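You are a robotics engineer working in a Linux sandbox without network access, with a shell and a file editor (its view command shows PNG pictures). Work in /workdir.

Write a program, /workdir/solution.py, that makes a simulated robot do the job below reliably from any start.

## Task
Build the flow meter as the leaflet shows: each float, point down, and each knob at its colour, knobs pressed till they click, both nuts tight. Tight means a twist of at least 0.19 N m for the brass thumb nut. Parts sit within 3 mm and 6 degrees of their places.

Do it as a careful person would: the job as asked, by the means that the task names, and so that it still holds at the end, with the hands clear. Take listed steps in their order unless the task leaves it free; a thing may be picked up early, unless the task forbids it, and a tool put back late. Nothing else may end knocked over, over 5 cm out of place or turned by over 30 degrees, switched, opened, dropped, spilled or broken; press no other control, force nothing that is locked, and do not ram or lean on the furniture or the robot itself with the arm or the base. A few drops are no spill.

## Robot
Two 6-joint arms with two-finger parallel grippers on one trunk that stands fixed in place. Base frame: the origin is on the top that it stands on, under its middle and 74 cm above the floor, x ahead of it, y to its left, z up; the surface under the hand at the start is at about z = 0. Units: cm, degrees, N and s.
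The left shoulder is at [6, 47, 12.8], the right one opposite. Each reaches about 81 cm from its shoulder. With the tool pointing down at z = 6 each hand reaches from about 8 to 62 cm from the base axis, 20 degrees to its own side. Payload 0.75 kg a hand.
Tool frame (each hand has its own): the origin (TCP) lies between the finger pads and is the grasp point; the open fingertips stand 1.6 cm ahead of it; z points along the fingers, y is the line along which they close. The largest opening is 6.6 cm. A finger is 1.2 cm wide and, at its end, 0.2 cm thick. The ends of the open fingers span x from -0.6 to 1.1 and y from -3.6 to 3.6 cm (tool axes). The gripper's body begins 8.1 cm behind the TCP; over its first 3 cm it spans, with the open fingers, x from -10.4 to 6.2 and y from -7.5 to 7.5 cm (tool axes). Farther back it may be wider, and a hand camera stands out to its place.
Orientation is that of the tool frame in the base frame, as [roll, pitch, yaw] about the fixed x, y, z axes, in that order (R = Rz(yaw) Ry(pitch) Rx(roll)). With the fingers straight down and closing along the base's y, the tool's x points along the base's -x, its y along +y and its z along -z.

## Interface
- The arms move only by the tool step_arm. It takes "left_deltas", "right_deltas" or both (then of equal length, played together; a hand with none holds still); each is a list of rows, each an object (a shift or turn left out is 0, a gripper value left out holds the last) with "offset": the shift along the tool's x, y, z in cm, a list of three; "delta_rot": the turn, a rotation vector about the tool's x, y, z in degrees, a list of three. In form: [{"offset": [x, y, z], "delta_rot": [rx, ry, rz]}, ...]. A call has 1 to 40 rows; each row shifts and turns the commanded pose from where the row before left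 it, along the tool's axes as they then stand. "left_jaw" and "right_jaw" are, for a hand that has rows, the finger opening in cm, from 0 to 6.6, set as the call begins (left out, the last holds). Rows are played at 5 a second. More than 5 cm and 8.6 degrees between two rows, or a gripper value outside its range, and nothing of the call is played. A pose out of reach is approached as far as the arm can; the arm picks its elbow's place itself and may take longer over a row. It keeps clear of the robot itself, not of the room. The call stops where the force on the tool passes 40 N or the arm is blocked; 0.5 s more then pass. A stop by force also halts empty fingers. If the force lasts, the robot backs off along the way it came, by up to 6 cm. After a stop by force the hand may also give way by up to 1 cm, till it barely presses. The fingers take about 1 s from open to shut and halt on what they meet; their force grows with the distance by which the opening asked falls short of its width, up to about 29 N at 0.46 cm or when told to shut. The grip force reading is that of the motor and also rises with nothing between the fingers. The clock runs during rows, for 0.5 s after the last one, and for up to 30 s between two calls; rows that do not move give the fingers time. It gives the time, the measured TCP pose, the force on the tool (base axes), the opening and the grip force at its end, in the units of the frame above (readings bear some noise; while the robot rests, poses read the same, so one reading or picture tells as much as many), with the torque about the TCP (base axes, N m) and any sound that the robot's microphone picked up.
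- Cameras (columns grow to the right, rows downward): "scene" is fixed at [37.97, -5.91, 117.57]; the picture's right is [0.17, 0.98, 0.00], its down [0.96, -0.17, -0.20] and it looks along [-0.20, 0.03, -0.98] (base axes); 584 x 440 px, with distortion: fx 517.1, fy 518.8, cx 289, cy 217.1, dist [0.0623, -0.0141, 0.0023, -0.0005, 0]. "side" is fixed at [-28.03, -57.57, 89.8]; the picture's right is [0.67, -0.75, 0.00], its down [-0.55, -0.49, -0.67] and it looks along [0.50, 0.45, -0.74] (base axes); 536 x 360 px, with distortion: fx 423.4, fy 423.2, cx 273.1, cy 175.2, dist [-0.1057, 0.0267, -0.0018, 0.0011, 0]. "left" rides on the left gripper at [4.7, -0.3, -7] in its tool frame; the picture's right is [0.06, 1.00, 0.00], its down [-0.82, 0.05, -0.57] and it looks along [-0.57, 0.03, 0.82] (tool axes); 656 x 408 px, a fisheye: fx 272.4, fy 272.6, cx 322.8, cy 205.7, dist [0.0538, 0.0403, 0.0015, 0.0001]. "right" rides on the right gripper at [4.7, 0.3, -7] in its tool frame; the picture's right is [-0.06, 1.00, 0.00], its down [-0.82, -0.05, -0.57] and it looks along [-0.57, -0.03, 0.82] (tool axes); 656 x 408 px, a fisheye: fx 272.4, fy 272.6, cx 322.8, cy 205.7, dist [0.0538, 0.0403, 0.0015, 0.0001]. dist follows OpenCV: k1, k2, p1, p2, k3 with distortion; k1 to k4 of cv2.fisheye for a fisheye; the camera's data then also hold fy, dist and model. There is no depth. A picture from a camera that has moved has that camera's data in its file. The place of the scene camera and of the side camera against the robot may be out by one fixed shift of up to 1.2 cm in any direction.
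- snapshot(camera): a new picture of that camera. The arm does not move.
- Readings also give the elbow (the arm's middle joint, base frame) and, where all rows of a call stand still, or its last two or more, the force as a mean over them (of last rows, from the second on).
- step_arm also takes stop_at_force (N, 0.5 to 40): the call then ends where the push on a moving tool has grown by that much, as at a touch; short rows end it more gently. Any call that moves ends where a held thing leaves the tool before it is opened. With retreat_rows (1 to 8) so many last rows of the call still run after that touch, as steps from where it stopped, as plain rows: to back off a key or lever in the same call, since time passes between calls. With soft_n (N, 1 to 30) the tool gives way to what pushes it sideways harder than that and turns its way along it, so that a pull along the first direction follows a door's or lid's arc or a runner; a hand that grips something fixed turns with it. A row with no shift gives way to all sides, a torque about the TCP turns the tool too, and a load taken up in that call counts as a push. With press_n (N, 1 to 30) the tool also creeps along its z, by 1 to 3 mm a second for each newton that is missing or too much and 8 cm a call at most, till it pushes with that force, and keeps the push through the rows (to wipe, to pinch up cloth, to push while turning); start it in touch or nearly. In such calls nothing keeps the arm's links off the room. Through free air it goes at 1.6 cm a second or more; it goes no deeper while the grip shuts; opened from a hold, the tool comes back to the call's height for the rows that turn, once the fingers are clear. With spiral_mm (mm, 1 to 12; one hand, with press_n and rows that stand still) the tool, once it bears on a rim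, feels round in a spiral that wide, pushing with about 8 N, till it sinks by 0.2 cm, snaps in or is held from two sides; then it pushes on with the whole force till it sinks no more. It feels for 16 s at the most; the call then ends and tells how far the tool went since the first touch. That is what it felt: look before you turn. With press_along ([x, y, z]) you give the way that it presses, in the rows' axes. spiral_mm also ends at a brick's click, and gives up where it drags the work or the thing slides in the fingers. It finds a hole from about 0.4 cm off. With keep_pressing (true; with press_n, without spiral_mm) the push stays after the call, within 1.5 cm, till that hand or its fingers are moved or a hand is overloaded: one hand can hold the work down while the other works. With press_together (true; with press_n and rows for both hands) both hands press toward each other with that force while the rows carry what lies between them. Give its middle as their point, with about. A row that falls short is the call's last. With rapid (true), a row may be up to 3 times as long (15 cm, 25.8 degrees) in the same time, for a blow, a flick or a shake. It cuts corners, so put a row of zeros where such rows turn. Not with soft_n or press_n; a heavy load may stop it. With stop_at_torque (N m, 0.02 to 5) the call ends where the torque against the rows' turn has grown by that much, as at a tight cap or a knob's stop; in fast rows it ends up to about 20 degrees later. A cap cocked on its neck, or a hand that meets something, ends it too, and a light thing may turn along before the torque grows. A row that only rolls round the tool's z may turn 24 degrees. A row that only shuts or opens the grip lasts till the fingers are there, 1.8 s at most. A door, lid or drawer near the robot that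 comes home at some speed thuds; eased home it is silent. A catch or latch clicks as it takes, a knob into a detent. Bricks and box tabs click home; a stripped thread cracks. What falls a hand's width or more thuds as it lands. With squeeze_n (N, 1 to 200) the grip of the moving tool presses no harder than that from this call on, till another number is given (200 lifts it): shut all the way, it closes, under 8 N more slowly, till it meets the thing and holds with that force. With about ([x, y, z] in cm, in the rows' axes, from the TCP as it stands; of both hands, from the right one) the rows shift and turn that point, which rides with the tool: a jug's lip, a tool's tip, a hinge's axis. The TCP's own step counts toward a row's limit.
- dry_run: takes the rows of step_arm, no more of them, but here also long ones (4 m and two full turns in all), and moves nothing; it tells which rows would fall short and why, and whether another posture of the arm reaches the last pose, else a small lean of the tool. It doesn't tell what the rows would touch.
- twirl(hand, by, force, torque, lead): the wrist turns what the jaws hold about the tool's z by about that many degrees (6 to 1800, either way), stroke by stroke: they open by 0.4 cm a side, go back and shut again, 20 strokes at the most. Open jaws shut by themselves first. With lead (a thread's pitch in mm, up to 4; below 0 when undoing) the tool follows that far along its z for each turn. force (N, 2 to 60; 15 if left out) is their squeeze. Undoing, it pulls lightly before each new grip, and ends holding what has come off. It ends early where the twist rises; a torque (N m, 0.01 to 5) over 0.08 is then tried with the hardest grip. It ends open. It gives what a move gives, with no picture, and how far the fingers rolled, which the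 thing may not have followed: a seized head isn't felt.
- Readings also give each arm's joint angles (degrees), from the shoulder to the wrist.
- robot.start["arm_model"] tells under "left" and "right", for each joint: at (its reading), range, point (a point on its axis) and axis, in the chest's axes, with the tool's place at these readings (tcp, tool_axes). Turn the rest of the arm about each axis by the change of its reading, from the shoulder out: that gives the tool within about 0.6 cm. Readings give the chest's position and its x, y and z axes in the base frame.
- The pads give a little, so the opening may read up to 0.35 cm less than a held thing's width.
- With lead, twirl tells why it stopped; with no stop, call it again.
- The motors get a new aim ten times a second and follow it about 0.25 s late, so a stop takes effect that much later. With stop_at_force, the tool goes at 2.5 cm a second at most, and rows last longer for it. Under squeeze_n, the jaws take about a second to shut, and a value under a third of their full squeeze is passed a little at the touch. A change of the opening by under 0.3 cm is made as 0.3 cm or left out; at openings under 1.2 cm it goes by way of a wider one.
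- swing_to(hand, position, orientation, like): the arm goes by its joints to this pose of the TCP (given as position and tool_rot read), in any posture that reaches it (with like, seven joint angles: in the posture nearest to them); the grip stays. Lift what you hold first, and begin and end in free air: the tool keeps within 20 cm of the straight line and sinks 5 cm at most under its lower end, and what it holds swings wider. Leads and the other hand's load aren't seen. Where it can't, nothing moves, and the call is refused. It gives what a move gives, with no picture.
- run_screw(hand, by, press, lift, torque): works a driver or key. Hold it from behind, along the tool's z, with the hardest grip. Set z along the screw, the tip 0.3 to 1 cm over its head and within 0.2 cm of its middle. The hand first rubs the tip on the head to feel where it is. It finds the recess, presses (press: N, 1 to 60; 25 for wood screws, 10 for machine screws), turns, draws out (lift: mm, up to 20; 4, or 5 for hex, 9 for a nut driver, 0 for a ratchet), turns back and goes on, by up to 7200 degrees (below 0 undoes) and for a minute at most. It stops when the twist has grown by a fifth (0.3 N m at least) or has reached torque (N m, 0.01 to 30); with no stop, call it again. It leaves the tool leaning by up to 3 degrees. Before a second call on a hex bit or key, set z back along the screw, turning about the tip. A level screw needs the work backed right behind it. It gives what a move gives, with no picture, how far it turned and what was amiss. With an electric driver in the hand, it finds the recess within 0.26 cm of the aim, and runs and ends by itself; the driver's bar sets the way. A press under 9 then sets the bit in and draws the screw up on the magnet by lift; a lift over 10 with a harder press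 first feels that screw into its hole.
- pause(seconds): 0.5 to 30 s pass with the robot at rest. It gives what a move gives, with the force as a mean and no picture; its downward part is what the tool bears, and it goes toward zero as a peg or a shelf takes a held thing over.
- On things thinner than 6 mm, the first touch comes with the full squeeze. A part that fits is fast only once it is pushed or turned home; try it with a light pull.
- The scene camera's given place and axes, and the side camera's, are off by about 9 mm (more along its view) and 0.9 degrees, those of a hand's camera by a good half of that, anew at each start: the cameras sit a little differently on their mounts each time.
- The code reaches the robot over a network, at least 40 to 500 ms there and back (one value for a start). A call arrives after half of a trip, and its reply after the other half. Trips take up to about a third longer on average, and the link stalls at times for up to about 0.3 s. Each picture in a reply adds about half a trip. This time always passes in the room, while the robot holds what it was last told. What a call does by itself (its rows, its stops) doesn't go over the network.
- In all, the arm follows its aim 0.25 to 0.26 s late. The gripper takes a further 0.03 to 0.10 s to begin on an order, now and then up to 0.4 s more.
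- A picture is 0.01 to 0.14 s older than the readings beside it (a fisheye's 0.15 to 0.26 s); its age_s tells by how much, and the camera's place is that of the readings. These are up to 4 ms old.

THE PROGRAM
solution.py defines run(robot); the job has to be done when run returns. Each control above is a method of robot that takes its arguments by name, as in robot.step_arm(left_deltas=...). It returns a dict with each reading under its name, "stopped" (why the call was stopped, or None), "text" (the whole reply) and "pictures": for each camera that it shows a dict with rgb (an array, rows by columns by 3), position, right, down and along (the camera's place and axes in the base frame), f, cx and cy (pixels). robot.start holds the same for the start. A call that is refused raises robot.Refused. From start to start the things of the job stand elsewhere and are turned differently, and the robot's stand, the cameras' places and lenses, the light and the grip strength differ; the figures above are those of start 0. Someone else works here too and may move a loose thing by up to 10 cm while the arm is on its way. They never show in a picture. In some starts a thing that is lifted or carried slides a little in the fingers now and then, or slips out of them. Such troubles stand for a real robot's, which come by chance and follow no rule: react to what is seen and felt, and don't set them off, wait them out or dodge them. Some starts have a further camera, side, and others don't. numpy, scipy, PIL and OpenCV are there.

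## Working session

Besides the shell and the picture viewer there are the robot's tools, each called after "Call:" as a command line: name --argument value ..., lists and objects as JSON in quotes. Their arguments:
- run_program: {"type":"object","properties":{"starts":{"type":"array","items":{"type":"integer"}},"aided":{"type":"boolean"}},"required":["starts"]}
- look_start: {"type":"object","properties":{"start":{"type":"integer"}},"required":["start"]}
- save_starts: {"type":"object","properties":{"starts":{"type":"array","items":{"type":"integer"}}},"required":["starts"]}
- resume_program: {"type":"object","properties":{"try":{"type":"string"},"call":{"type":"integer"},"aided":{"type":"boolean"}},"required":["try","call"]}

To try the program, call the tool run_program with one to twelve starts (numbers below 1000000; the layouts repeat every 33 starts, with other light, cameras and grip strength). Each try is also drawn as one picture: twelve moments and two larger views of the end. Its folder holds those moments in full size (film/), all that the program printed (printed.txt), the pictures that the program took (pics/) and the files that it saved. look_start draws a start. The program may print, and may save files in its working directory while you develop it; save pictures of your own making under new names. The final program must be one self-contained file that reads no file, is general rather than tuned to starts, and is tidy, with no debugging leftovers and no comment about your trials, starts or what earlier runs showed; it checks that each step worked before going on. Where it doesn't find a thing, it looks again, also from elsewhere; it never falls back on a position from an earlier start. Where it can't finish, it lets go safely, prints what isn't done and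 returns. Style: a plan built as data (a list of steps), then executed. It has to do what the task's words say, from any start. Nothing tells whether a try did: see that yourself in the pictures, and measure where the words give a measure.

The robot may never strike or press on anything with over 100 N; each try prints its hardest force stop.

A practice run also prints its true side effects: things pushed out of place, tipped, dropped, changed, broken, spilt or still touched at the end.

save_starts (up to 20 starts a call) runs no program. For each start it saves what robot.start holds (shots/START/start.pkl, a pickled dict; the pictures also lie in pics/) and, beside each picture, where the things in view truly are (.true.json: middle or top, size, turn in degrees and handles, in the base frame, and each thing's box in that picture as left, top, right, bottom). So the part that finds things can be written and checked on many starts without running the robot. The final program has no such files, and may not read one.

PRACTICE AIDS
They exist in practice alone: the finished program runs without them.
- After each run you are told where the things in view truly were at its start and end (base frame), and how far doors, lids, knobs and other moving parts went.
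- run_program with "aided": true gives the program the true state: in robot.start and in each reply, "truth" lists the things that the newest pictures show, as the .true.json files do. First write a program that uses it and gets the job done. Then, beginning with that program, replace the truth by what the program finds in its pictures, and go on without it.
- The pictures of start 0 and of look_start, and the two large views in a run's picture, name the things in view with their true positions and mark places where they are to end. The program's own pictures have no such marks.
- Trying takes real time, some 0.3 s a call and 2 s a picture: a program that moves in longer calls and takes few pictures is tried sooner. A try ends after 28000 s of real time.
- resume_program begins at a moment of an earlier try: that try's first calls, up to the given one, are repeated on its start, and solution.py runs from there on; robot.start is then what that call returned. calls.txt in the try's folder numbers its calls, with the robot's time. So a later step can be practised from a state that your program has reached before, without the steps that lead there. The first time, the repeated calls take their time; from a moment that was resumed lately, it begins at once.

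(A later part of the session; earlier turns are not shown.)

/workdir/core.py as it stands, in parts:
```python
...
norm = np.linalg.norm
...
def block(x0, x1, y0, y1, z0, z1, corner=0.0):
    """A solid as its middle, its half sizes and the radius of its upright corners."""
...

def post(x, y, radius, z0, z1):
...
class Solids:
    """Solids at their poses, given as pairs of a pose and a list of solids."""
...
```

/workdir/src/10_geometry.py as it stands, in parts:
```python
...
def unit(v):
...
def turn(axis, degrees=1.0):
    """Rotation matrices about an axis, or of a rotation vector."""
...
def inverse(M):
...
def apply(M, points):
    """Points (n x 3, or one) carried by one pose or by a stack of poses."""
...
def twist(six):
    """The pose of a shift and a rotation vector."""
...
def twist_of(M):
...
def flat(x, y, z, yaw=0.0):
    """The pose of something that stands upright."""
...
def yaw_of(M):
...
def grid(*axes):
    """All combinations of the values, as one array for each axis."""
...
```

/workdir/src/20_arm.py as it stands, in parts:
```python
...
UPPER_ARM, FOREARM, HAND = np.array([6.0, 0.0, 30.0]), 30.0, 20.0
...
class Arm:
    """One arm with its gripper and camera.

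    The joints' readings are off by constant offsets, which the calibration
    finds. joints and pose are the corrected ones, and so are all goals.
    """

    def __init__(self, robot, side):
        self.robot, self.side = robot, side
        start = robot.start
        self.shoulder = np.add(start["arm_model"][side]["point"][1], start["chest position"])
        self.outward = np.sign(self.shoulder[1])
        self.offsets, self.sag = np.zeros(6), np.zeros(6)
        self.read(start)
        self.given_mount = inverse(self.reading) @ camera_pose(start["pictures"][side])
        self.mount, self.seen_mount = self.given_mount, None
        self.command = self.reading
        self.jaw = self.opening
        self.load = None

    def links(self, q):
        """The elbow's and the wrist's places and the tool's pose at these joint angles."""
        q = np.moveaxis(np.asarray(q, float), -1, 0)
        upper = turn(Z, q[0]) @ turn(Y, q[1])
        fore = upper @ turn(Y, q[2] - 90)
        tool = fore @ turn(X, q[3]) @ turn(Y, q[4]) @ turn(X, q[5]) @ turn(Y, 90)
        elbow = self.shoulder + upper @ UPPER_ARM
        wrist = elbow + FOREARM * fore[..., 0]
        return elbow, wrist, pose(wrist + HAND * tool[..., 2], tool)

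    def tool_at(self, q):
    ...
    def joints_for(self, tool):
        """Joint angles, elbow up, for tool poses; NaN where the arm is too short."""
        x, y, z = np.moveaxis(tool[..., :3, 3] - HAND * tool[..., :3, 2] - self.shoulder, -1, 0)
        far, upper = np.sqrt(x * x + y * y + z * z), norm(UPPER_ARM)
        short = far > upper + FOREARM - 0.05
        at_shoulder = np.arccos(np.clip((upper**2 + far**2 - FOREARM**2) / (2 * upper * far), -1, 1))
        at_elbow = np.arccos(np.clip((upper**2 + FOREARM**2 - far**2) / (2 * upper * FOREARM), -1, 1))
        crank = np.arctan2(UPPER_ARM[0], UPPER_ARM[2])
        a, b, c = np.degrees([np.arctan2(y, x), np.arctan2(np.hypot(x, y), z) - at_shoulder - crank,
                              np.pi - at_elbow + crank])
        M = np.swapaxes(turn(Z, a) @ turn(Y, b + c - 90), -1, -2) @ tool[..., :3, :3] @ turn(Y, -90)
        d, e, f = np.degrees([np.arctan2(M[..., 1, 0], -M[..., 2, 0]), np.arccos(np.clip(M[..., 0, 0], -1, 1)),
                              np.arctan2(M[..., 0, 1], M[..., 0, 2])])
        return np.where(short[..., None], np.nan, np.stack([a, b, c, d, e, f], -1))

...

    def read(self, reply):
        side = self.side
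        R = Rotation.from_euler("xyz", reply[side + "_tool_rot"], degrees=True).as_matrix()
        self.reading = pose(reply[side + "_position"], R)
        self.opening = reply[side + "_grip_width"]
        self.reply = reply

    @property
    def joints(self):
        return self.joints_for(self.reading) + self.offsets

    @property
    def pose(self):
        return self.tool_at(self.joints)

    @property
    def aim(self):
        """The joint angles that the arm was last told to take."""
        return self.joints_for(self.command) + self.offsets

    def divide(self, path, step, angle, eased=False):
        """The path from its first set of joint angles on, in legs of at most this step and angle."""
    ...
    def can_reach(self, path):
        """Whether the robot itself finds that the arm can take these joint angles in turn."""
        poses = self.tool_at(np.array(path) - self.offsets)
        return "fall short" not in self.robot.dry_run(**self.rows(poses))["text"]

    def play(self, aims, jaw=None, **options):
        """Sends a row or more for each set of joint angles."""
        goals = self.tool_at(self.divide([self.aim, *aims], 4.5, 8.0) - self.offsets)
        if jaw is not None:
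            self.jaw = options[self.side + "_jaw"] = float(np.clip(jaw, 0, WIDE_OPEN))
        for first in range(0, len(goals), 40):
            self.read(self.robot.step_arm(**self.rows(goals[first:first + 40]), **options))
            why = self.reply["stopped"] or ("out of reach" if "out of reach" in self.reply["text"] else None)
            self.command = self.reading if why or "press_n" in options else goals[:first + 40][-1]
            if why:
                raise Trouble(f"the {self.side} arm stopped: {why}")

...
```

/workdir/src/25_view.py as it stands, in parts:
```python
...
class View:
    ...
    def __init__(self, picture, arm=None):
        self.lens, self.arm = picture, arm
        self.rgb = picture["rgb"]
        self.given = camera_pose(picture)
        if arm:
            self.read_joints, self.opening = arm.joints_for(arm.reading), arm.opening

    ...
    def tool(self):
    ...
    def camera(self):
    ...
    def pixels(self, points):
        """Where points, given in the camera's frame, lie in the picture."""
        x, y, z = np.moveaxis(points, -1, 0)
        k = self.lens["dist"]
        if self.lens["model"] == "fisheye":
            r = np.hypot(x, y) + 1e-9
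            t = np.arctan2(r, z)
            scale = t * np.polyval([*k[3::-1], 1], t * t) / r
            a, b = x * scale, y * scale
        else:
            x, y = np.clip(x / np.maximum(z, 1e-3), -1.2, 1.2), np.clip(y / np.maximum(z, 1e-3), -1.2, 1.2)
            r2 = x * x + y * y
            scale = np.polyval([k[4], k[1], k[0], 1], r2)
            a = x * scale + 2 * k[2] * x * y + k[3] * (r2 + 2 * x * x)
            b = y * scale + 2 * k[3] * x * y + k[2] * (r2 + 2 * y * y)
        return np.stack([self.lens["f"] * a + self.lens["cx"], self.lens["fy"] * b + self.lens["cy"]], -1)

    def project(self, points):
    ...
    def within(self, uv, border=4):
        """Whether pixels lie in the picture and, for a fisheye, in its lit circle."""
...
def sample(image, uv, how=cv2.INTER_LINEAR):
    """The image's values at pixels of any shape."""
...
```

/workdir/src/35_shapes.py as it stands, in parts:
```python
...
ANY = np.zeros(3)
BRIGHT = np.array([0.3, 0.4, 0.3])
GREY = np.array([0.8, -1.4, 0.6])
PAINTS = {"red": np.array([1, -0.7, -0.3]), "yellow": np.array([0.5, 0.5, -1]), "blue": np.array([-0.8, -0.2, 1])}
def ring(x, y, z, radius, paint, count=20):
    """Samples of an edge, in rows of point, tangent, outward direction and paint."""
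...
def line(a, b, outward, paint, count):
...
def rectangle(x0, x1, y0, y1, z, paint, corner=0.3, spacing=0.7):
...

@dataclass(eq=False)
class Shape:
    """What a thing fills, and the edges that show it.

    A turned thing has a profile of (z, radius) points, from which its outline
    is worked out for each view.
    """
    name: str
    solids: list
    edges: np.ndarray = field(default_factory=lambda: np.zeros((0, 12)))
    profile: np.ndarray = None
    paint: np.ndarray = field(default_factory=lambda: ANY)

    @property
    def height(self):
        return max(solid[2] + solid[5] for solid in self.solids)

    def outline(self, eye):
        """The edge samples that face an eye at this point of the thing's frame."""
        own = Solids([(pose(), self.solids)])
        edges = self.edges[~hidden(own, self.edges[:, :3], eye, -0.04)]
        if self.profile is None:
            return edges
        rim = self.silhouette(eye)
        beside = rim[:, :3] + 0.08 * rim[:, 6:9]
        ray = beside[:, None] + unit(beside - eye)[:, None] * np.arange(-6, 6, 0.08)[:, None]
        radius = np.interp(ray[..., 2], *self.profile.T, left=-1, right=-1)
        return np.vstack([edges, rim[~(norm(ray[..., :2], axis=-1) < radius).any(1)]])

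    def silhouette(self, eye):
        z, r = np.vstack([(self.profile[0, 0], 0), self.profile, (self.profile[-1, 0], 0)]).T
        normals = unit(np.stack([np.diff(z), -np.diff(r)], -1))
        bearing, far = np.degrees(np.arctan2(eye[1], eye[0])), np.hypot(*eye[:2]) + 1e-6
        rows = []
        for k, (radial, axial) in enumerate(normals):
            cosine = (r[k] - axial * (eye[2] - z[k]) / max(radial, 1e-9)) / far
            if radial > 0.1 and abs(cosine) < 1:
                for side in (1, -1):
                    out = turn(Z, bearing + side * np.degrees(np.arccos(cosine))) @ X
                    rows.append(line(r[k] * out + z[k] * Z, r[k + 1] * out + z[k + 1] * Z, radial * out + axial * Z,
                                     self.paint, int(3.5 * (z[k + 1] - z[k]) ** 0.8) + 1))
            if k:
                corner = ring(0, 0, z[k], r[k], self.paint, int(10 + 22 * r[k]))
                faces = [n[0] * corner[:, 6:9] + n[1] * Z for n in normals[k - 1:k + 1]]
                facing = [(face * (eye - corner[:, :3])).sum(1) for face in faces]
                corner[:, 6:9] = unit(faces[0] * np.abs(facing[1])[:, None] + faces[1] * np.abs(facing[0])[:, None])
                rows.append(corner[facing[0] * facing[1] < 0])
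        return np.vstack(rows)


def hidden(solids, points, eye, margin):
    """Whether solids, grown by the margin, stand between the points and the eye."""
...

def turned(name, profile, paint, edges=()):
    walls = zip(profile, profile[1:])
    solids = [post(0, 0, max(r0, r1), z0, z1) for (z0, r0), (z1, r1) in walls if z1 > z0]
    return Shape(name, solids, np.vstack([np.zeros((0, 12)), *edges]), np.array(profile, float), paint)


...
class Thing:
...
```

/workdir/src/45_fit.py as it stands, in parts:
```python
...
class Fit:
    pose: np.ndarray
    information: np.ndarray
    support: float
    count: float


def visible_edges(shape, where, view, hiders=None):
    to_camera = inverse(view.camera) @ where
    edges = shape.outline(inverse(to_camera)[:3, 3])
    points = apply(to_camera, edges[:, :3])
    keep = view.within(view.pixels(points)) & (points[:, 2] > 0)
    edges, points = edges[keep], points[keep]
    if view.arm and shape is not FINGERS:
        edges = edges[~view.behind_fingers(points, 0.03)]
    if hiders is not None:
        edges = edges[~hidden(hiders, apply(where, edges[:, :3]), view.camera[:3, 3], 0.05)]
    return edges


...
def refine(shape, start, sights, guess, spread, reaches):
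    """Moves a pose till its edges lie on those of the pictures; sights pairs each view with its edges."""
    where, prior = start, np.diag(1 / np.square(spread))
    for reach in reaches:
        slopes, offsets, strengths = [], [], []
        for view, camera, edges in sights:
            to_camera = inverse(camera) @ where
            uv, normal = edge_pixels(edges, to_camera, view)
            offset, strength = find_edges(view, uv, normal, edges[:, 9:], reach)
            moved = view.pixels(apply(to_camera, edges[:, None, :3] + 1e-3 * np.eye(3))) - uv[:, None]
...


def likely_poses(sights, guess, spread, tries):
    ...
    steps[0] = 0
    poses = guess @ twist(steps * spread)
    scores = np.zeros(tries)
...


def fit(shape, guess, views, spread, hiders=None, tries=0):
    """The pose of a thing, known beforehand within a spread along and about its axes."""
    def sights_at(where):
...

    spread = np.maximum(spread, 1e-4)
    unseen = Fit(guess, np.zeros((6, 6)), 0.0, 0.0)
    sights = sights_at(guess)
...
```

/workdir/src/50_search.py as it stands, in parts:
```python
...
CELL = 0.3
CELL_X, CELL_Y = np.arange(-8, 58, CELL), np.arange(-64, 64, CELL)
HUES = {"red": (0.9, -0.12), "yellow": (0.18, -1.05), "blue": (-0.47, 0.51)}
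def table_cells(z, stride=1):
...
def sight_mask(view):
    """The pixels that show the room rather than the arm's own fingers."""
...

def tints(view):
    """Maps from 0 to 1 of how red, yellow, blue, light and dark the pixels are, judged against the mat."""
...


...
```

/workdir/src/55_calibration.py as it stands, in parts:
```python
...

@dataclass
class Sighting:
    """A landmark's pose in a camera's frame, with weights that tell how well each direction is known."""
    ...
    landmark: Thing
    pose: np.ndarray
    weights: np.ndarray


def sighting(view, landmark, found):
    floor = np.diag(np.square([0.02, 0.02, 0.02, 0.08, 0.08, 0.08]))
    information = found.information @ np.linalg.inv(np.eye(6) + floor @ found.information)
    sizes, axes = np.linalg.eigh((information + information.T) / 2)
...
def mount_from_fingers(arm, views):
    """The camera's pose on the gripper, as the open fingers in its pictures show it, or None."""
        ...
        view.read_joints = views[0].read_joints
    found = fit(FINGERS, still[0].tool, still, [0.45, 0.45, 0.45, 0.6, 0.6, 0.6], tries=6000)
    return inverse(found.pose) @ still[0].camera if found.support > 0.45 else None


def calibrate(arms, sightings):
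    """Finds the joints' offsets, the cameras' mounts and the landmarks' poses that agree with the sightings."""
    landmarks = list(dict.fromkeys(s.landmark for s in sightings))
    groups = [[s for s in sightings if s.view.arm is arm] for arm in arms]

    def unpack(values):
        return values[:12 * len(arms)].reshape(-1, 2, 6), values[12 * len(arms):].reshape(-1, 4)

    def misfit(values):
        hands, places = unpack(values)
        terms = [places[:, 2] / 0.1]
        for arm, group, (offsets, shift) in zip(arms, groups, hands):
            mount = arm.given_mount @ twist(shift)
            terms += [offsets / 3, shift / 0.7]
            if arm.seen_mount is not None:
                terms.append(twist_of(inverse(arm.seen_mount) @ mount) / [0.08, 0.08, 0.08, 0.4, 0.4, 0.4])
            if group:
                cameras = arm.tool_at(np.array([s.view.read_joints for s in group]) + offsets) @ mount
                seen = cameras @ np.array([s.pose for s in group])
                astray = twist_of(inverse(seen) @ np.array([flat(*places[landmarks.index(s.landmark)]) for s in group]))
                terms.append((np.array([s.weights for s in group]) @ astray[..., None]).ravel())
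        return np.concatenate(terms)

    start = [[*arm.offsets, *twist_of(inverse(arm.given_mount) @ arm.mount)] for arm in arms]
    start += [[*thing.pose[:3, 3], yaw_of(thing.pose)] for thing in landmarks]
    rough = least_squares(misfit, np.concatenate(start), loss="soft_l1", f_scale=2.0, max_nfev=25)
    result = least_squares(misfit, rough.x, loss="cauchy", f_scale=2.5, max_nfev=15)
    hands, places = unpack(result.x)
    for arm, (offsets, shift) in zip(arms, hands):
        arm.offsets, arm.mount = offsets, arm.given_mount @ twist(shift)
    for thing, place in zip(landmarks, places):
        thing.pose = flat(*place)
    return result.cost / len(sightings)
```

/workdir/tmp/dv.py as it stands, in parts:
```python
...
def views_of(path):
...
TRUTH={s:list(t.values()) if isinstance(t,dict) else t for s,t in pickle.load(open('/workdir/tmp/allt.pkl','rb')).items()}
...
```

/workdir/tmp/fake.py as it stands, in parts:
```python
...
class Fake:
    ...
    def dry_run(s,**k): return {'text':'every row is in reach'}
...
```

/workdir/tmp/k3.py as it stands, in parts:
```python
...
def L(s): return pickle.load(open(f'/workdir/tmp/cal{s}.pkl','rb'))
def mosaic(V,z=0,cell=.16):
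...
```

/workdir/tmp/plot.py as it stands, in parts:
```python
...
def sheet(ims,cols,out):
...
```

View /workdir/tmp/a.png

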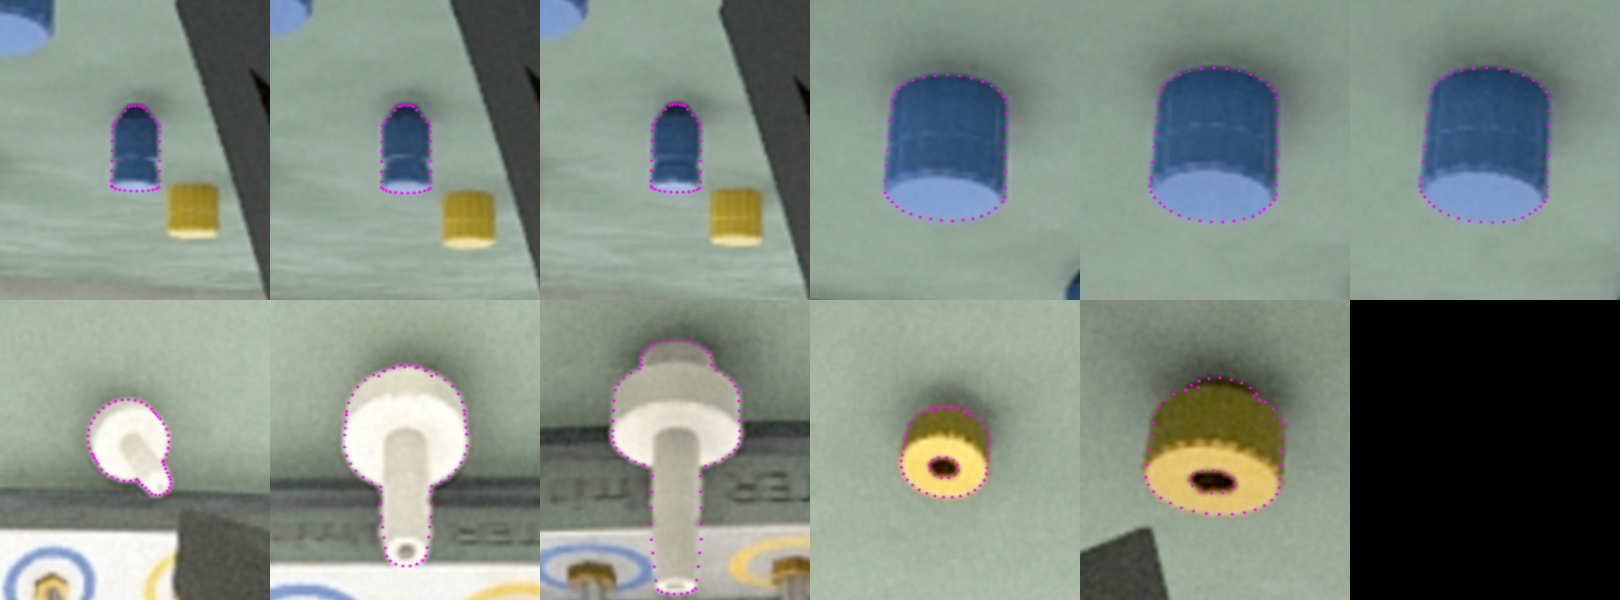

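```bash
cd /workdir && python3 - <<'E'
p='/workdir/src/20_arm.py'; s=open(p).read()
s=s.replace('''    The joints' readings are off by constant offsets, which the calibration
    finds. joints and pose are the corrected ones, and so are all goals.
''','''    The joints' readings are off by constant offsets, and the shoulder is not
    quite where it is said to be; the calibration finds both. joints and pose
    are the corrected ones, and so are all goals.
''')
s=s.replace('''        self.offsets, self.sag = np.zeros(6), np.zeros(6)
''','''        self.offsets, self.misplaced, self.sag = np.zeros(6), pose(), np.zeros(6)
''')
s=s.replace('''        return elbow, wrist, pose(wrist + HAND * tool[..., 2], tool)
''','''        tool = pose(wrist + HAND * tool[..., 2], tool)
        return apply(self.misplaced, elbow), apply(self.misplaced, wrist), self.misplaced @ tool
''')
s=s.replace('''        x, y, z = np.moveaxis(tool[..., :3, 3] - HAND''','''        tool = inverse(self.misplaced) @ tool
        x, y, z = np.moveaxis(tool[..., :3, 3] - HAND''')
s=s.replace('''    @property
    def joints(self):
        return self.joints_for(self.reading) + self.offsets
''','''    def corrected(self, reading):
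        """The true joint angles at a pose as the robot reads it."""
        return self.joints_for(self.misplaced @ reading) + self.offsets

    def as_read(self, q):
        return inverse(self.misplaced) @ self.tool_at(np.asarray(q) - self.offsets)

    @property
    def joints(self):
        return self.corrected(self.reading)
''')
s=s.replace('''    @property
    def aim(self):
        """The joint angles that the arm was last told to take."""
        return self.joints_for(self.command) + self.offsets

''','')
s=s.replace('''        poses = self.tool_at(np.array(path) - self.offsets)
        return "fall short" not in self.robot.dry_run(**self.rows(poses))["text"]''','''        return "fall short" not in self.robot.dry_run(**self.rows(self.as_read(path)))["text"]''')
s=s.replace("goals = self.tool_at(self.divide([self.aim, *aims], 4.5, 8.0) - self.offsets)","goals = self.as_read(self.divide([self.corrected(self.command), *aims], 4.5, 8.0))")
open(p,'w').write(s)

p='/workdir/src/25_view.py'; s=open(p).read()
s=s.replace("arm.joints_for(arm.reading), arm.opening","arm.joints - arm.offsets, arm.opening")
open(p,'w').write(s)

p='/workdir/src/35_shapes.py'; s=open(p).read()
i=s.index('@dataclass(eq=False)\nclass Shape'); j=s.index('    def silhouette')
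s=s[:i]+'''@dataclass(eq=False)
class Shape:
    """What a thing fills, and the edges that show it.

    A part also has a paint that sets its outline off, a tint by which it is
    searched for, and holds: the points at which the pads may take it. A
    turned part has a profile of (z, radius) points; the others are blocks.
    """
    name: str
    solids: list
    edges: np.ndarray = field(default_factory=lambda: np.zeros((0, 12)))
    paint: np.ndarray = None
    tint: str = None
    holds: tuple = ()
    profile: np.ndarray = None

    @property
    def height(self):
        return max(solid[2] + solid[5] for solid in self.solids)

    @property
    def width(self):
        return 2 * max(solid[3] for solid in self.solids)

    @property
    def is_round(self):
        return self.profile is not None

    def outline(self, eye):
        """The edge samples that face an eye at this point of the thing's frame."""
        edges = self.edges[~hidden(Solids([(pose(), self.solids)]), self.edges[:, :3], eye, -0.04)]
        if self.paint is None:
            return edges
        if not self.is_round:
            return np.vstack([edges, self.block_silhouette(eye)])
        rim = self.silhouette(eye)
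        beside = rim[:, :3] + 0.08 * rim[:, 6:9]
        ray = beside[:, None] + unit(beside - eye)[:, None] * np.arange(-5, 5, 0.1)[:, None]
        radius = np.interp(ray[..., 2], *self.profile.T, left=-1, right=-1)
        return np.vstack([edges, rim[~(norm(ray[..., :2], axis=-1) < radius).any(1)]])

    def block_silhouette(self, eye):
        middle, half, axes = np.array(self.solids[0][:3]), np.array(self.solids[0][3:6]), np.eye(3)
        rows = []
        for a, b in itertools.combinations(range(3), 2):
            along = max(half[3 - a - b] - 0.4, 0.05) * axes[3 - a - b]
            for s, t in itertools.product((1, -1), repeat=2):
                if (s * (eye - middle)[a] > half[a]) != (t * (eye - middle)[b] > half[b]):
                    out = s * axes[a] + t * axes[b]
                    corner = middle + half * out
                    rows.append(line(corner - along, corner + along, out, self.paint, int(4 * along.max()) + 1))
        return np.vstack(rows)

'''+s[j:]
s=s.replace('''def turned(name, profile, paint, edges=()):
    walls = zip(profile, profile[1:])
    solids = [post(0, 0, max(r0, r1), z0, z1) for (z0, r0), (z1, r1) in walls if z1 > z0]
    return Shape(name, solids, np.vstack([np.zeros((0, 12)), *edges]), np.array(profile, float), paint)
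''','''def turned(name, profile, paint, tint, hold, edges=()):
    walls = zip(profile, profile[1:])
    solids = [post(0, 0, max(r0, r1), z0, z1) for (z0, r0), (z1, r1) in walls if z1 > z0]
    edges = np.vstack([np.zeros((0, 12)), *edges])
    return Shape(name, solids, edges, paint, tint, ((0, 0, hold),), np.array(profile, float))
''')
s=s.replace('''    pose: np.ndarray
    state: str = "loose"
''','''    pose: np.ndarray
    state: str = "fixed"  # or, of a part: racked, loose, held, placed

    @property
    def middle(self):
        return apply(self.pose, self.shape.height / 2 * Z)
''')
open(p,'w').write(s)

p='/workdir/src/45_fit.py'; s=open(p).read()
s=s.replace('''def visible_edges(''','''def play_of(shift, turns, about=(0, 0, 0)):
    """How far a pose may be off along its axes, and about them round a point, as a 6 x 6 matrix."""
    spread = np.diag(np.maximum(np.concatenate([np.broadcast_to(shift, 3), np.broadcast_to(turns, 3)]), 1e-3))
    spread[:3, 3:] = np.cross(about, np.radians(spread[3:, 3:])).T
    return spread


def visible_edges(''')
s=s.replace("prior = start, np.diag(1 / np.square(spread))","prior = start, np.linalg.inv(spread @ spread.T)")
s=s.replace("twist(steps * spread)","twist(steps @ spread.T)")
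s=s.replace('''    spread = np.maximum(spread, 1e-4)
''','')
s=s.replace("known beforehand within a spread along and about its axes","known beforehand within a spread (see play_of)")
s=s.replace('''    count: float

''','''    count: float

    @property
    def score(self):
        """Above 0 where the edges that were found outweigh those that were missed."""
        return self.count * (1.7 - 0.7 / max(self.support, 0.05))

''',1)
open(p,'w').write(s)

p='/workdir/src/55_calibration.py'; s=open(p).read()
s=s.replace("[0.45, 0.45, 0.45, 0.6, 0.6, 0.6]","play_of(0.45, 0.6)")
i=s.index('def calibrate')
s=s[:i]+'''def calibrate(arms, sightings):
    """Finds the arms' errors, the cameras' mounts and the landmarks' poses that agree with the sightings."""
    landmarks = list(dict.fromkeys(s.landmark for s in sightings))
    groups = [[s for s in sightings if s.view.arm is arm] for arm in arms]

    def adopt(values):
        hands, places = values[:18 * len(arms)].reshape(-1, 3, 6), values[18 * len(arms):].reshape(-1, 4)
        for arm, (offsets, mount, foot) in zip(arms, hands):
            arm.offsets, arm.mount = offsets, arm.given_mount @ twist(mount)
            arm.misplaced = pose(arm.shoulder) @ twist(foot) @ pose(-arm.shoulder)
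        for thing, place in zip(landmarks, places):
            thing.pose = flat(*place)
        return hands, places

    def misfit(values):
        hands, places = adopt(values)
        terms = [places[:, 2] / 0.06, (hands / LIKELY_ERRORS).ravel()]
        for arm, group in zip(arms, groups):
            if arm.seen_mount is not None:
                terms.append(twist_of(inverse(arm.seen_mount) @ arm.mount) / [0.08, 0.08, 0.08, 0.4, 0.4, 0.4])
            if group:
                cameras = arm.tool_at(np.array([s.view.read_joints for s in group]) + arm.offsets) @ arm.mount
                seen = cameras @ np.array([s.pose for s in group])
                astray = twist_of(inverse(seen) @ np.array([s.landmark.pose for s in group]))
                terms.append((np.array([s.weights for s in group]) @ astray[..., None]).ravel())
        return np.concatenate(terms)

    start = [[*arm.offsets, *twist_of(inverse(arm.given_mount) @ arm.mount),
              *twist_of(pose(-arm.shoulder) @ arm.misplaced @ pose(arm.shoulder))] for arm in arms]
    start += [[*thing.pose[:3, 3], yaw_of(thing.pose)] for thing in landmarks]
    rough = least_squares(misfit, np.concatenate(start), loss="soft_l1", f_scale=2.0, max_nfev=20)
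    adopt(least_squares(misfit, rough.x, loss="cauchy", f_scale=2.5, max_nfev=10).x)
    return misfit(least_squares(misfit, rough.x, loss="cauchy", f_scale=2.5, max_nfev=10).x)
'''
s=s.replace('''@dataclass
class Sighting''','''# Of the joints' readings, the camera's mount and the shoulder's place.
LIKELY_ERRORS = np.array([[3.0] * 6, [0.7] * 6, [0.4, 0.4, 0.2, 0.2, 0.2, 0.01]])


@dataclass
class Sighting''')
open(p,'w').write(s)
E
cat > src/40_models.py <<'E'


COLOUR_Y = {"red": 4.6, "yellow": 0.0, "blue": -4.6}
DECK, KNOB_DECK, KNOB_X, SLOT_X, ROD_Y, ROD_TOP = 3.6, 2.615, -4.2, 1.73, 8.6, 15.15
WHITE = GREY + BRIGHT

METER = Shape(
    "meter",
    [block(-6.7, 3.4, -11.85, 11.85, 0, 0.6), block(-2, 2.8, -9.8, 9.8, 0, DECK), block(-6.2, -2, -7.2, 7.2, 0, KNOB_DECK)]
    + [post(KNOB_X, y, 0.3, KNOB_DECK, DECK + 0.5) for y in COLOUR_Y.values()]
    + [block(2.8, 5.0, y - 0.4, y + 0.4, 1.3, 2.5) for y in COLOUR_Y.values()]
    + [post(0, y, 0.3, DECK, ROD_TOP) for y in (ROD_Y, -ROD_Y)],
    np.vstack(
        [ring(KNOB_X, y, KNOB_DECK, radius, side * PAINTS[colour])
         for colour, y in COLOUR_Y.items() for radius, side in ((1.482, 1), (1.093, -1))]
        + [ring(0, y, DECK, 1.421, PAINTS[colour]) for colour, y in COLOUR_Y.items()]
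        + [rectangle(-2, 2.805, -9.778, 9.778, DECK, BRIGHT),
           line((-6.183, -6.8, KNOB_DECK), (-6.183, 6.8, KNOB_DECK), -X, BRIGHT, 20)]
        + [line((-5.9, s * 7.16, KNOB_DECK), (-2.6, s * 7.16, KNOB_DECK), s * Y, BRIGHT, 6) for s in (1, -1)]))

FINGERS = Shape("open fingers", [], np.vstack([
    line(np.multiply(a, mirror), np.multiply(b, mirror), np.multiply(outward, mirror), -BRIGHT, count)
    for mirror in ((1, 1, 1), (1, -1, 1)) for a, b, outward, count in (
        ((0.70, 3.293, 1.5), (0.01, 3.290, 1.5), (0, -1, 0.3), 8),
        ((0.926, 3.658, 1.2), (1.544, 4.906, -1.8), (1, 0.3, 0.3), 18),
        ((-0.218, 3.321, 1.2), (-1.933, 3.800, -3.5), (-0.3, -1, 0), 18))]))

LEAFLET = Shape("leaflet", [block(0.55 * z - 0.2, 18, -21.4, 21.4, z, z + 3) for z in range(0, 27, 3)])

TUBE_RACK = Shape("tube rack", [block(-7.8, 2.2, -8.2, 8.2, 0, 2.4, 0.6)], np.vstack(
    [rectangle(-7.81, 2.21, -8.21, 8.21, 2.4, WHITE, 0.8)]
    + [ring(-5.8, y, 2.4, 0.685, -BRIGHT, 14) for y in (5.5, 0, -5.5)]))
SLEEVE_RACK = Shape("sleeve rack", [block(-5, 5, -10.4, 10.4, 0, 2.2, 0.6)], np.vstack(
    [rectangle(-5.01, 5.01, -10.42, 10.42, 2.2, WHITE, 0.8)]
    + [ring(-3.22, y, 2.2, 0.7, -BRIGHT, 14) for y in (4.4, 0, -4.4)]))

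KNOBS = {colour: turned(colour + " knob", [(0, 1), (1.66, 1), (1.8, 0.86)], paint, colour, 1.1)
         for colour, paint in PAINTS.items()}
FLOATS = {colour: turned(colour + " float", [(0, 0.24), (0.55, 0.65), (2.2, 0.65)], paint, colour, 1.85)
          for colour, paint in PAINTS.items()}
STOPPER = turned("stopper", [(0, 0.67), (0.85, 0.67), (0.85, 1.15), (1.72, 1.15), (1.72, 0.41), (3.7, 0.42), (4.6, 0.33)],
                 WHITE, "light", 1.4)
NUT = turned("nut", [(0, 0.57), (0.45, 0.57), (0.45, 0.97), (1.4, 0.97)], PAINTS["yellow"], "yellow", 1.0,
             [ring(0, 0, 1.4, 0.32, -BRIGHT, 14)])
SLEEVE = turned("sleeve", [(0, 0.65), (8.5, 0.65)], ANY, "light", 7.2, [ring(0, 0, 8.5, 0.31, -BRIGHT, 12)])
TUBE = turned("tube", [(0, 1), (9, 1)], ANY, "light", 7.6)
PLATE = Shape("backing plate", [block(-0.2, 0.2, -7, 7, 0, 9.4)], paint=ANY, tint="light",
              holds=((0, 2.3, 8.5), (0, -2.3, 8.5)))
BAR = Shape("head bar", [block(-2.2, 2.2, -9.8, 9.8, 0, 1.6)],
            np.vstack([ring(0, y, 1.6, 0.54, -BRIGHT, 12) for y in COLOUR_Y.values()]
                      + [ring(0, y, 1.6, 0.37, -BRIGHT, 10) for y in (ROD_Y, -ROD_Y)]),
            -BRIGHT, "dark", ((0, 0, 1.0),))

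# What the racks always hold, and the holes in which a small part may stand.
RACKED = {TUBE_RACK: [(TUBE, flat(0, y, 0.6)) for y in (5.5, 0, -5.5)],
          SLEEVE_RACK: [(SLEEVE, flat(0, y, 0.65)) for y in (8.8, -8.8)] + [(PLATE, flat(3.8, 0, 0.6))]}
HOLES = {TUBE_RACK: [(shape, flat(-5.8, y, 1.5)) for y in (5.5, 0, -5.5) for shape in FLOATS.values()],
         SLEEVE_RACK: [(STOPPER, flat(-3.2, y, 1.35)) for y in (4.4, 0, -4.4)]}
LOOSE = [*KNOBS.values(), *FLOATS.values(), STOPPER, STOPPER, STOPPER, NUT, NUT]
E
python3 - <<'E'
p='/workdir/src/50_search.py'; s=open(p).read()
i=s.index('def tints')
s=s[:i]+'''def covered(view, things):
    """The pixels that these things may fill."""
    mask = np.zeros(view.rgb.shape[:2], np.uint8)
    steps = np.stack(grid((-1, 0, 1), (-1, -0.5, 0, 0.5, 1), (-1, 1)), -1)
    for thing in things:
        for solid in np.array(thing.shape.solids):
            points = apply(inverse(view.camera) @ thing.pose, solid[:3] + steps * (solid[3:6] + 0.2))
            points = points[unit(points)[:, 2] > -0.1]
            if len(points) > 2:
                cv2.fillConvexPoly(mask, cv2.convexHull(view.pixels(points).astype(np.int32)), 1)
    return mask > 0


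def tints(view, mask):
    """Maps from 0 to 255 of how red, yellow, blue, light, dark and bare the pixels are, judged against the mat."""
    logs = np.log(cv2.GaussianBlur(view.rgb.astype(np.float32), (0, 0), 0.6) + 4)
    colours = np.dstack([logs[..., 0] - logs[..., 1], logs[..., 2] - logs[..., 1], logs[..., 1]])
    uv = view.project(table_cells(0, 4))
    mat = sample(colours, uv)[(sample(mask, uv, cv2.INTER_NEAREST) > 0) & view.within(uv)]
    mat = mat[mat[:, 2] > np.percentile(mat[:, 2], 15)]
    green = -mat[:, 0] - mat[:, 1]
    a, b, light = np.moveaxis(colours - np.median(mat[green > np.percentile(green, 55)], 0), -1, 0)
    maps = {}
    for colour, (u, v) in HUES.items():
        along, across = (a - 0.17) * u + (b - 0.12) * v, np.abs((a - 0.17) * v - (b - 0.12) * u)
        maps[colour] = np.clip((along - across) / (u * u + v * v) / 0.35, 0, 1) * (light > -1.7)
    greyish = np.clip((a + 0.5 * b) / 0.1 - 0.5, 0, 1)
    maps["light"] = greyish * np.clip(2.2 - np.hypot(a - 0.19, b - 0.06) / 0.09, 0, 1) * np.clip(light / 0.25 + 1.8, 0, 1)
    maps["dark"] = np.clip((-light - 0.3) / 0.2, 0, 1) * np.clip(3 - np.hypot(a - 0.17, b - 0.12) / 0.08, 0, 1)
    maps["bare"] = np.clip(2 - np.hypot(a, 0.6 * b) / 0.06, 0, 1)
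    return {name: np.uint8(255 * values) for name, values in maps.items()}


class Map:
    """The tints of several pictures, laid over each other on level planes."""

    def __init__(self, views):
        self.views = views
        self.masks = [sight_mask(view) for view in views]
        self.tints = [tints(view, mask) for view, mask in zip(views, self.masks)]

    def leave_out(self, things):
        for view, mask in zip(self.views, self.masks):
            mask[covered(view, things)] = 0

    def layers(self, z, *names):
        totals, weights = 0.0, 0.01
        for view, maps, mask in zip(self.views, self.tints, self.masks):
            points = apply(inverse(view.camera), table_cells(z)).astype(np.float32)
            uv = view.pixels(points)
            weight = sample(mask, uv, cv2.INTER_NEAREST) * (view.camera[2, 3] / norm(points, axis=-1))**4
            totals, weights = totals + weight * np.array([sample(maps[name], uv) for name in names]), weights + weight
        return (totals / weights / 255).astype(np.float32)

    def meter(self):
        """Finds the meter by its six coloured rings."""
        r = CELL * np.hypot(*np.mgrid[-8:9, -8:9])
        band, around = np.exp(-((r - 1.3) / 0.25)**2), (r > 1.9) & (r < 2.3)
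        kernel = band / band.sum() - around / around.sum()
        marks = [(np.sqrt(np.clip(cv2.filter2D(layer, -1, kernel), 0, 0.5)), x, y, 1 / 4.2)
                 for x, z in ((0, DECK), (KNOB_X, KNOB_DECK))
                 for layer, y in zip(self.layers(z, *COLOUR_Y), COLOUR_Y.values())]
        return best_place(marks, np.arange(-180, 180, 3))

    def leaflet(self):
        """Finds the leaflet, which faces the robot, by where the mat ends at its foot."""
        bare = cv2.GaussianBlur(self.layers(0, "bare")[0], (0, 0), 1.0)
        marks = [(bare, x, y, -0.1 * x) for y in np.linspace(-20, 20, 17) for x in (-0.6, 0.6)]
        marks += [(bare, x, side * y, weight) for side in (1, -1) for x, y, weight in ((1, 22.5, 0.15), (1, 20, -0.15))]
        return best_place(marks, np.arange(-40, 41, 1.0))

    def slab(self, shape, tint):
        """Finds a rack or the bar by its flat top, but for a half turn."""
        x, y, _, half_x, half_y = shape.solids[0][:5]
        top = cv2.GaussianBlur(self.layers(shape.height, tint)[0], (0, 0), 1.5)
        rim = rectangle(-half_x, half_x, -half_y, half_y, 0, ANY, spacing=2.8)
        marks = [(top, *(edge[:2] + out * edge[6:8]), weight / len(rim))
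                 for edge in rim for out, weight in ((-0.7, 1.0), (0.9, -0.7))]
        score, middle = best_place(marks, np.arange(-90, 90, 3))
        return score, [middle @ flat(0, 0, 0, yaw) @ pose((-x, -y, 0)) for yaw in (0, 180)]

    def blobs(self, names, count):
        """For each tint, the places of its strongest small patches."""
        found = {}
        for name, layer in zip(names, self.layers(1.3, *names)):
            patch = cv2.GaussianBlur(layer, (0, 0), 1.6) - 0.8 * cv2.GaussianBlur(layer, (0, 0), 7)
            i, j = np.nonzero((patch == ndimage.maximum_filter(patch, 9)) & (patch > 0.1))
            found[name] = [np.array([CELL_X[i[k]], CELL_Y[j[k]], 0]) for k in np.argsort(-patch[i, j])[:count]]
        return found


def best_place(marks, yaws):
    """The score and pose at which marks (a layer, x, y and a weight each) sum highest."""
    best, pad = (-np.inf, None), 90
    padded = {id(layer): np.pad(layer, pad) for layer, *_ in marks}
    for yaw in yaws:
        R = turn(Z, yaw)[:2, :2]
        total = np.zeros((len(CELL_X), len(CELL_Y)), np.float32)
        for layer, x, y, weight in marks:
            i, j = np.rint(R @ (x, y) / CELL).astype(int) + pad
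            total += np.float32(weight) * padded[id(layer)][i:i + len(CELL_X), j:j + len(CELL_Y)]
        i, j = np.unravel_index(total.argmax(), total.shape)
        if total[i, j] > best[0]:
            best = float(total[i, j]), flat(CELL_X[i], CELL_Y[j], 0, yaw)
    return best
'''
s=s.replace("np.arange(-8, 58, CELL)","np.arange(-8, 62, CELL)")
open(p,'w').write(s)
p='/workdir/src/25_view.py'; s=open(p).read()
s=s.replace('''            t = np.arctan2(r, z)
            scale = t * np.polyval([*k[3::-1], 1], t * t) / r
''','''            t = np.minimum(np.arctan2(r, z), 1.7)
            scale = t * (1 + t * t * (k[0] + t * t * (k[1] + t * t * (k[2] + t * t * k[3])))) / r
''').replace('''k = self.lens["dist"]''','''k = [float(value) for value in self.lens["dist"]]''')
open(p,'w').write(s)
E
python3 build.py; cat > tmp/k2.py <<'E'
from dv import *
SS=(0,3,4,8,13,19,28,29)
def T(s,n): return [t for t in TRUTH[s] if n in t['name']]
def calib(s,run='012'):
    st,A,V=views_of(f'runs/{run}_start{s}'); arms=list(A.values()); t=time.time()
    F=[v for v in V if not v.arm]; H={a:[v for v in V if v.arm is a] for a in arms}
    M=max((Map([v]).meter() for v in F),key=lambda x:x[0])[1]; meter=Thing(METER,M); S=[]; txt=''
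    for a in arms:
        a.seen_mount=mount_from_fingers(a,H[a][:8:2])
        if a.seen_mount is not None: a.mount=a.seen_mount
        for v in H[a][8:]:
            f=fit(METER,Map([v]).meter()[1],[v],play_of((.4,.4,1.2),2.5),tries=1000)
            if f.support>.5: S.append(sighting(v,meter,f))
    r=calibrate(arms,S); print(s,len(S),'cost %.2f'%((r**2).sum()/2/len(S)),meter.pose[:3,3],'t %.1f'%(time.time()-t))
    return st,arms,H,F,meter,S
if __name__=='__main__':
    for s in SS: pickle.dump(calib(s),open(f'tmp/cal{s}.pkl','wb'))
E
python3 tmp/k2.py; cat > tmp/k4.py <<'E'
from k3 import *
from k2 import T,SS
for s in SS:
    st,arms,H,F,meter,S=L(s); t0=time.time(); V=[v for a in arms for v in H[a]]; m=Map(V); sc,lf=m.leaflet(); print(s,'leaflet %.2f'%sc,lf[:2,3],yaw_of(lf).round(),end=' ')
    m.leave_out([meter,Thing(LEAFLET,lf)])
    t=T(s,'tube'); A=flat(*np.mean([x['centre'][:2] for x in t],0),0,t[0]['yaw']+90); t=T(s,'sleeve'); B=flat(*np.mean([x['centre'][:2] for x in t],0),0,t[0]['yaw']+90); t=T(s,'bar')[0]; C=flat(*t['centre'][:2],0,t['yaw']+90)
    for sh,ti,P in((SLEEVE_RACK,'light',B),(TUBE_RACK,'light',A),(BAR,'dark',C)):
        sc,W=m.slab(sh,ti); e=min((twist_of(inverse(P)@w)[[0,1,5]] for w in W),key=norm); print('| %.2f'%sc,e,end=' ')
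    print('%.1f s'%(time.time()-t0))
E
python3 tmp/k4.py
```

```text
0 14 cost 0.66 [32.51 -0.11 -0.01] t 5.6
3 14 cost 1.95 [31.81 -0.14 -0.01] t 5.8
4 14 cost 0.81 [31.72 -0.17 -0.01] t 5.6
8 14 cost 1.14 [21.45  0.13  0.  ] t 6.2
13 14 cost 2.48 [26.48  4.91 -0.  ] t 5.9
19 14 cost 1.61 [31.28  9.91 -0.01] t 5.4
28 14 cost 0.78 [32.08 -0.04 -0.01] t 6.4
29 14 cost 4.27 [31.96 14.77 -0.01] t 5.5
0 leaflet 1.16 [51.7  7.7] -7.0 | 0.74 [0.3  0.05 1.  ] | 0.85 [ 0.54 -0.53 -3.  ] | 0.81 [-0.36  0.63 -2.  ] 2.6 s
3 leaflet 1.09 [53.2 -0.1] -5.0 | 0.75 [-0.25 -0.05 -1.  ] | 0.83 [-0.13 -0.15  1.  ] | 0.81 [-0.25  0.16  1.  ] 2.8 s
4 leaflet 1.01 [61.9 37.7] -1.0 | 0.76 [-0.25  0.1   1.  ] | 0.83 [-0.38 -0.13 -1.  ] | 0.84 [0.36 0.01 1.  ] 2.9 s
8 leaflet 1.14 [40.  -5.2] -4.0 | 0.79 [-0.17  0.23  1.  ] | 0.86 [-0.51 -0.08 -1.  ] | 0.74 [ 0.15 -0.24 -1.  ] 2.9 s
13 leaflet 0.98 [61.6 42.2] 0.0 | 0.71 [-0.35  0.03  2.  ] | 0.82 [-0.13 -0.39 -4.  ] | 0.66 [-0.06 -0.08  2.  ] 2.3 s
19 leaflet 1.13 [48.4  6.8] 7.0 | 0.74 [-0.79  0.15  1.  ] | 0.85 [-0.89 -0.3  -1.  ] | 0.83 [0.5  0.34 2.  ] 2.2 s
28 leaflet 1.18 [51.4 -3.1] 6.0 | 0.76 [-0.14 -0.08  1.  ] | 0.89 [ 0.23 -0.2  -1.  ] | 0.81 [-0.27  0.33  1.  ] 2.5 s
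29 leaflet 1.16 [48.7 26. ] -7.0 | 0.80 [ 10.72 -44.    88.  ] | 0.83 [ 0.33 -0.79 -2.  ] | 0.80 [-0.19  0.3   2.  ] 2.6 s
```

```bash
cd /workdir && python3 - <<'E'
import sys; sys.path.insert(0,'tmp')
from k3 import *
ims=[]
for s in (4,13):
    st,arms,H,F,meter,S=L(s); V=[v for a in arms for v in H[a]]; ims.append(cv2.resize(mosaic(V),(640,350))); m=Map(V)
    ims.append(cv2.resize(cv2.cvtColor(np.uint8(255*m.layers(0,'bare')[0]),cv2.COLOR_GRAY2BGR),(640,350)))
sheet(ims,2,'tmp/a.png')
for s in (29,13,3):
    st,arms,H,F,meter,S=L(s); r=calibrate(arms,S); print(s,(r**2).sum()/28,np.abs(r[37:]).reshape(-1,6).max(1))
E
```

```text
29 1.138526036872218 [0.37 0.44 0.97 0.91 0.72 0.61 0.57 3.76 0.46 0.42 0.3  0.21 0.37 0.83 0.63 1.02]
13 1.100095930244509 [1.21 1.73 0.89 0.93 1.33 0.95 0.66 0.93 0.67 0.59 0.37 0.77 0.93 0.85 0.38 0.53]
3 1.952345587446927 [0.52 0.71 1.03 0.98 0.68 0.94 0.82 0.57 1.09 0.98 2.26 0.79 0.74 2.93 2.9  0.63]
```

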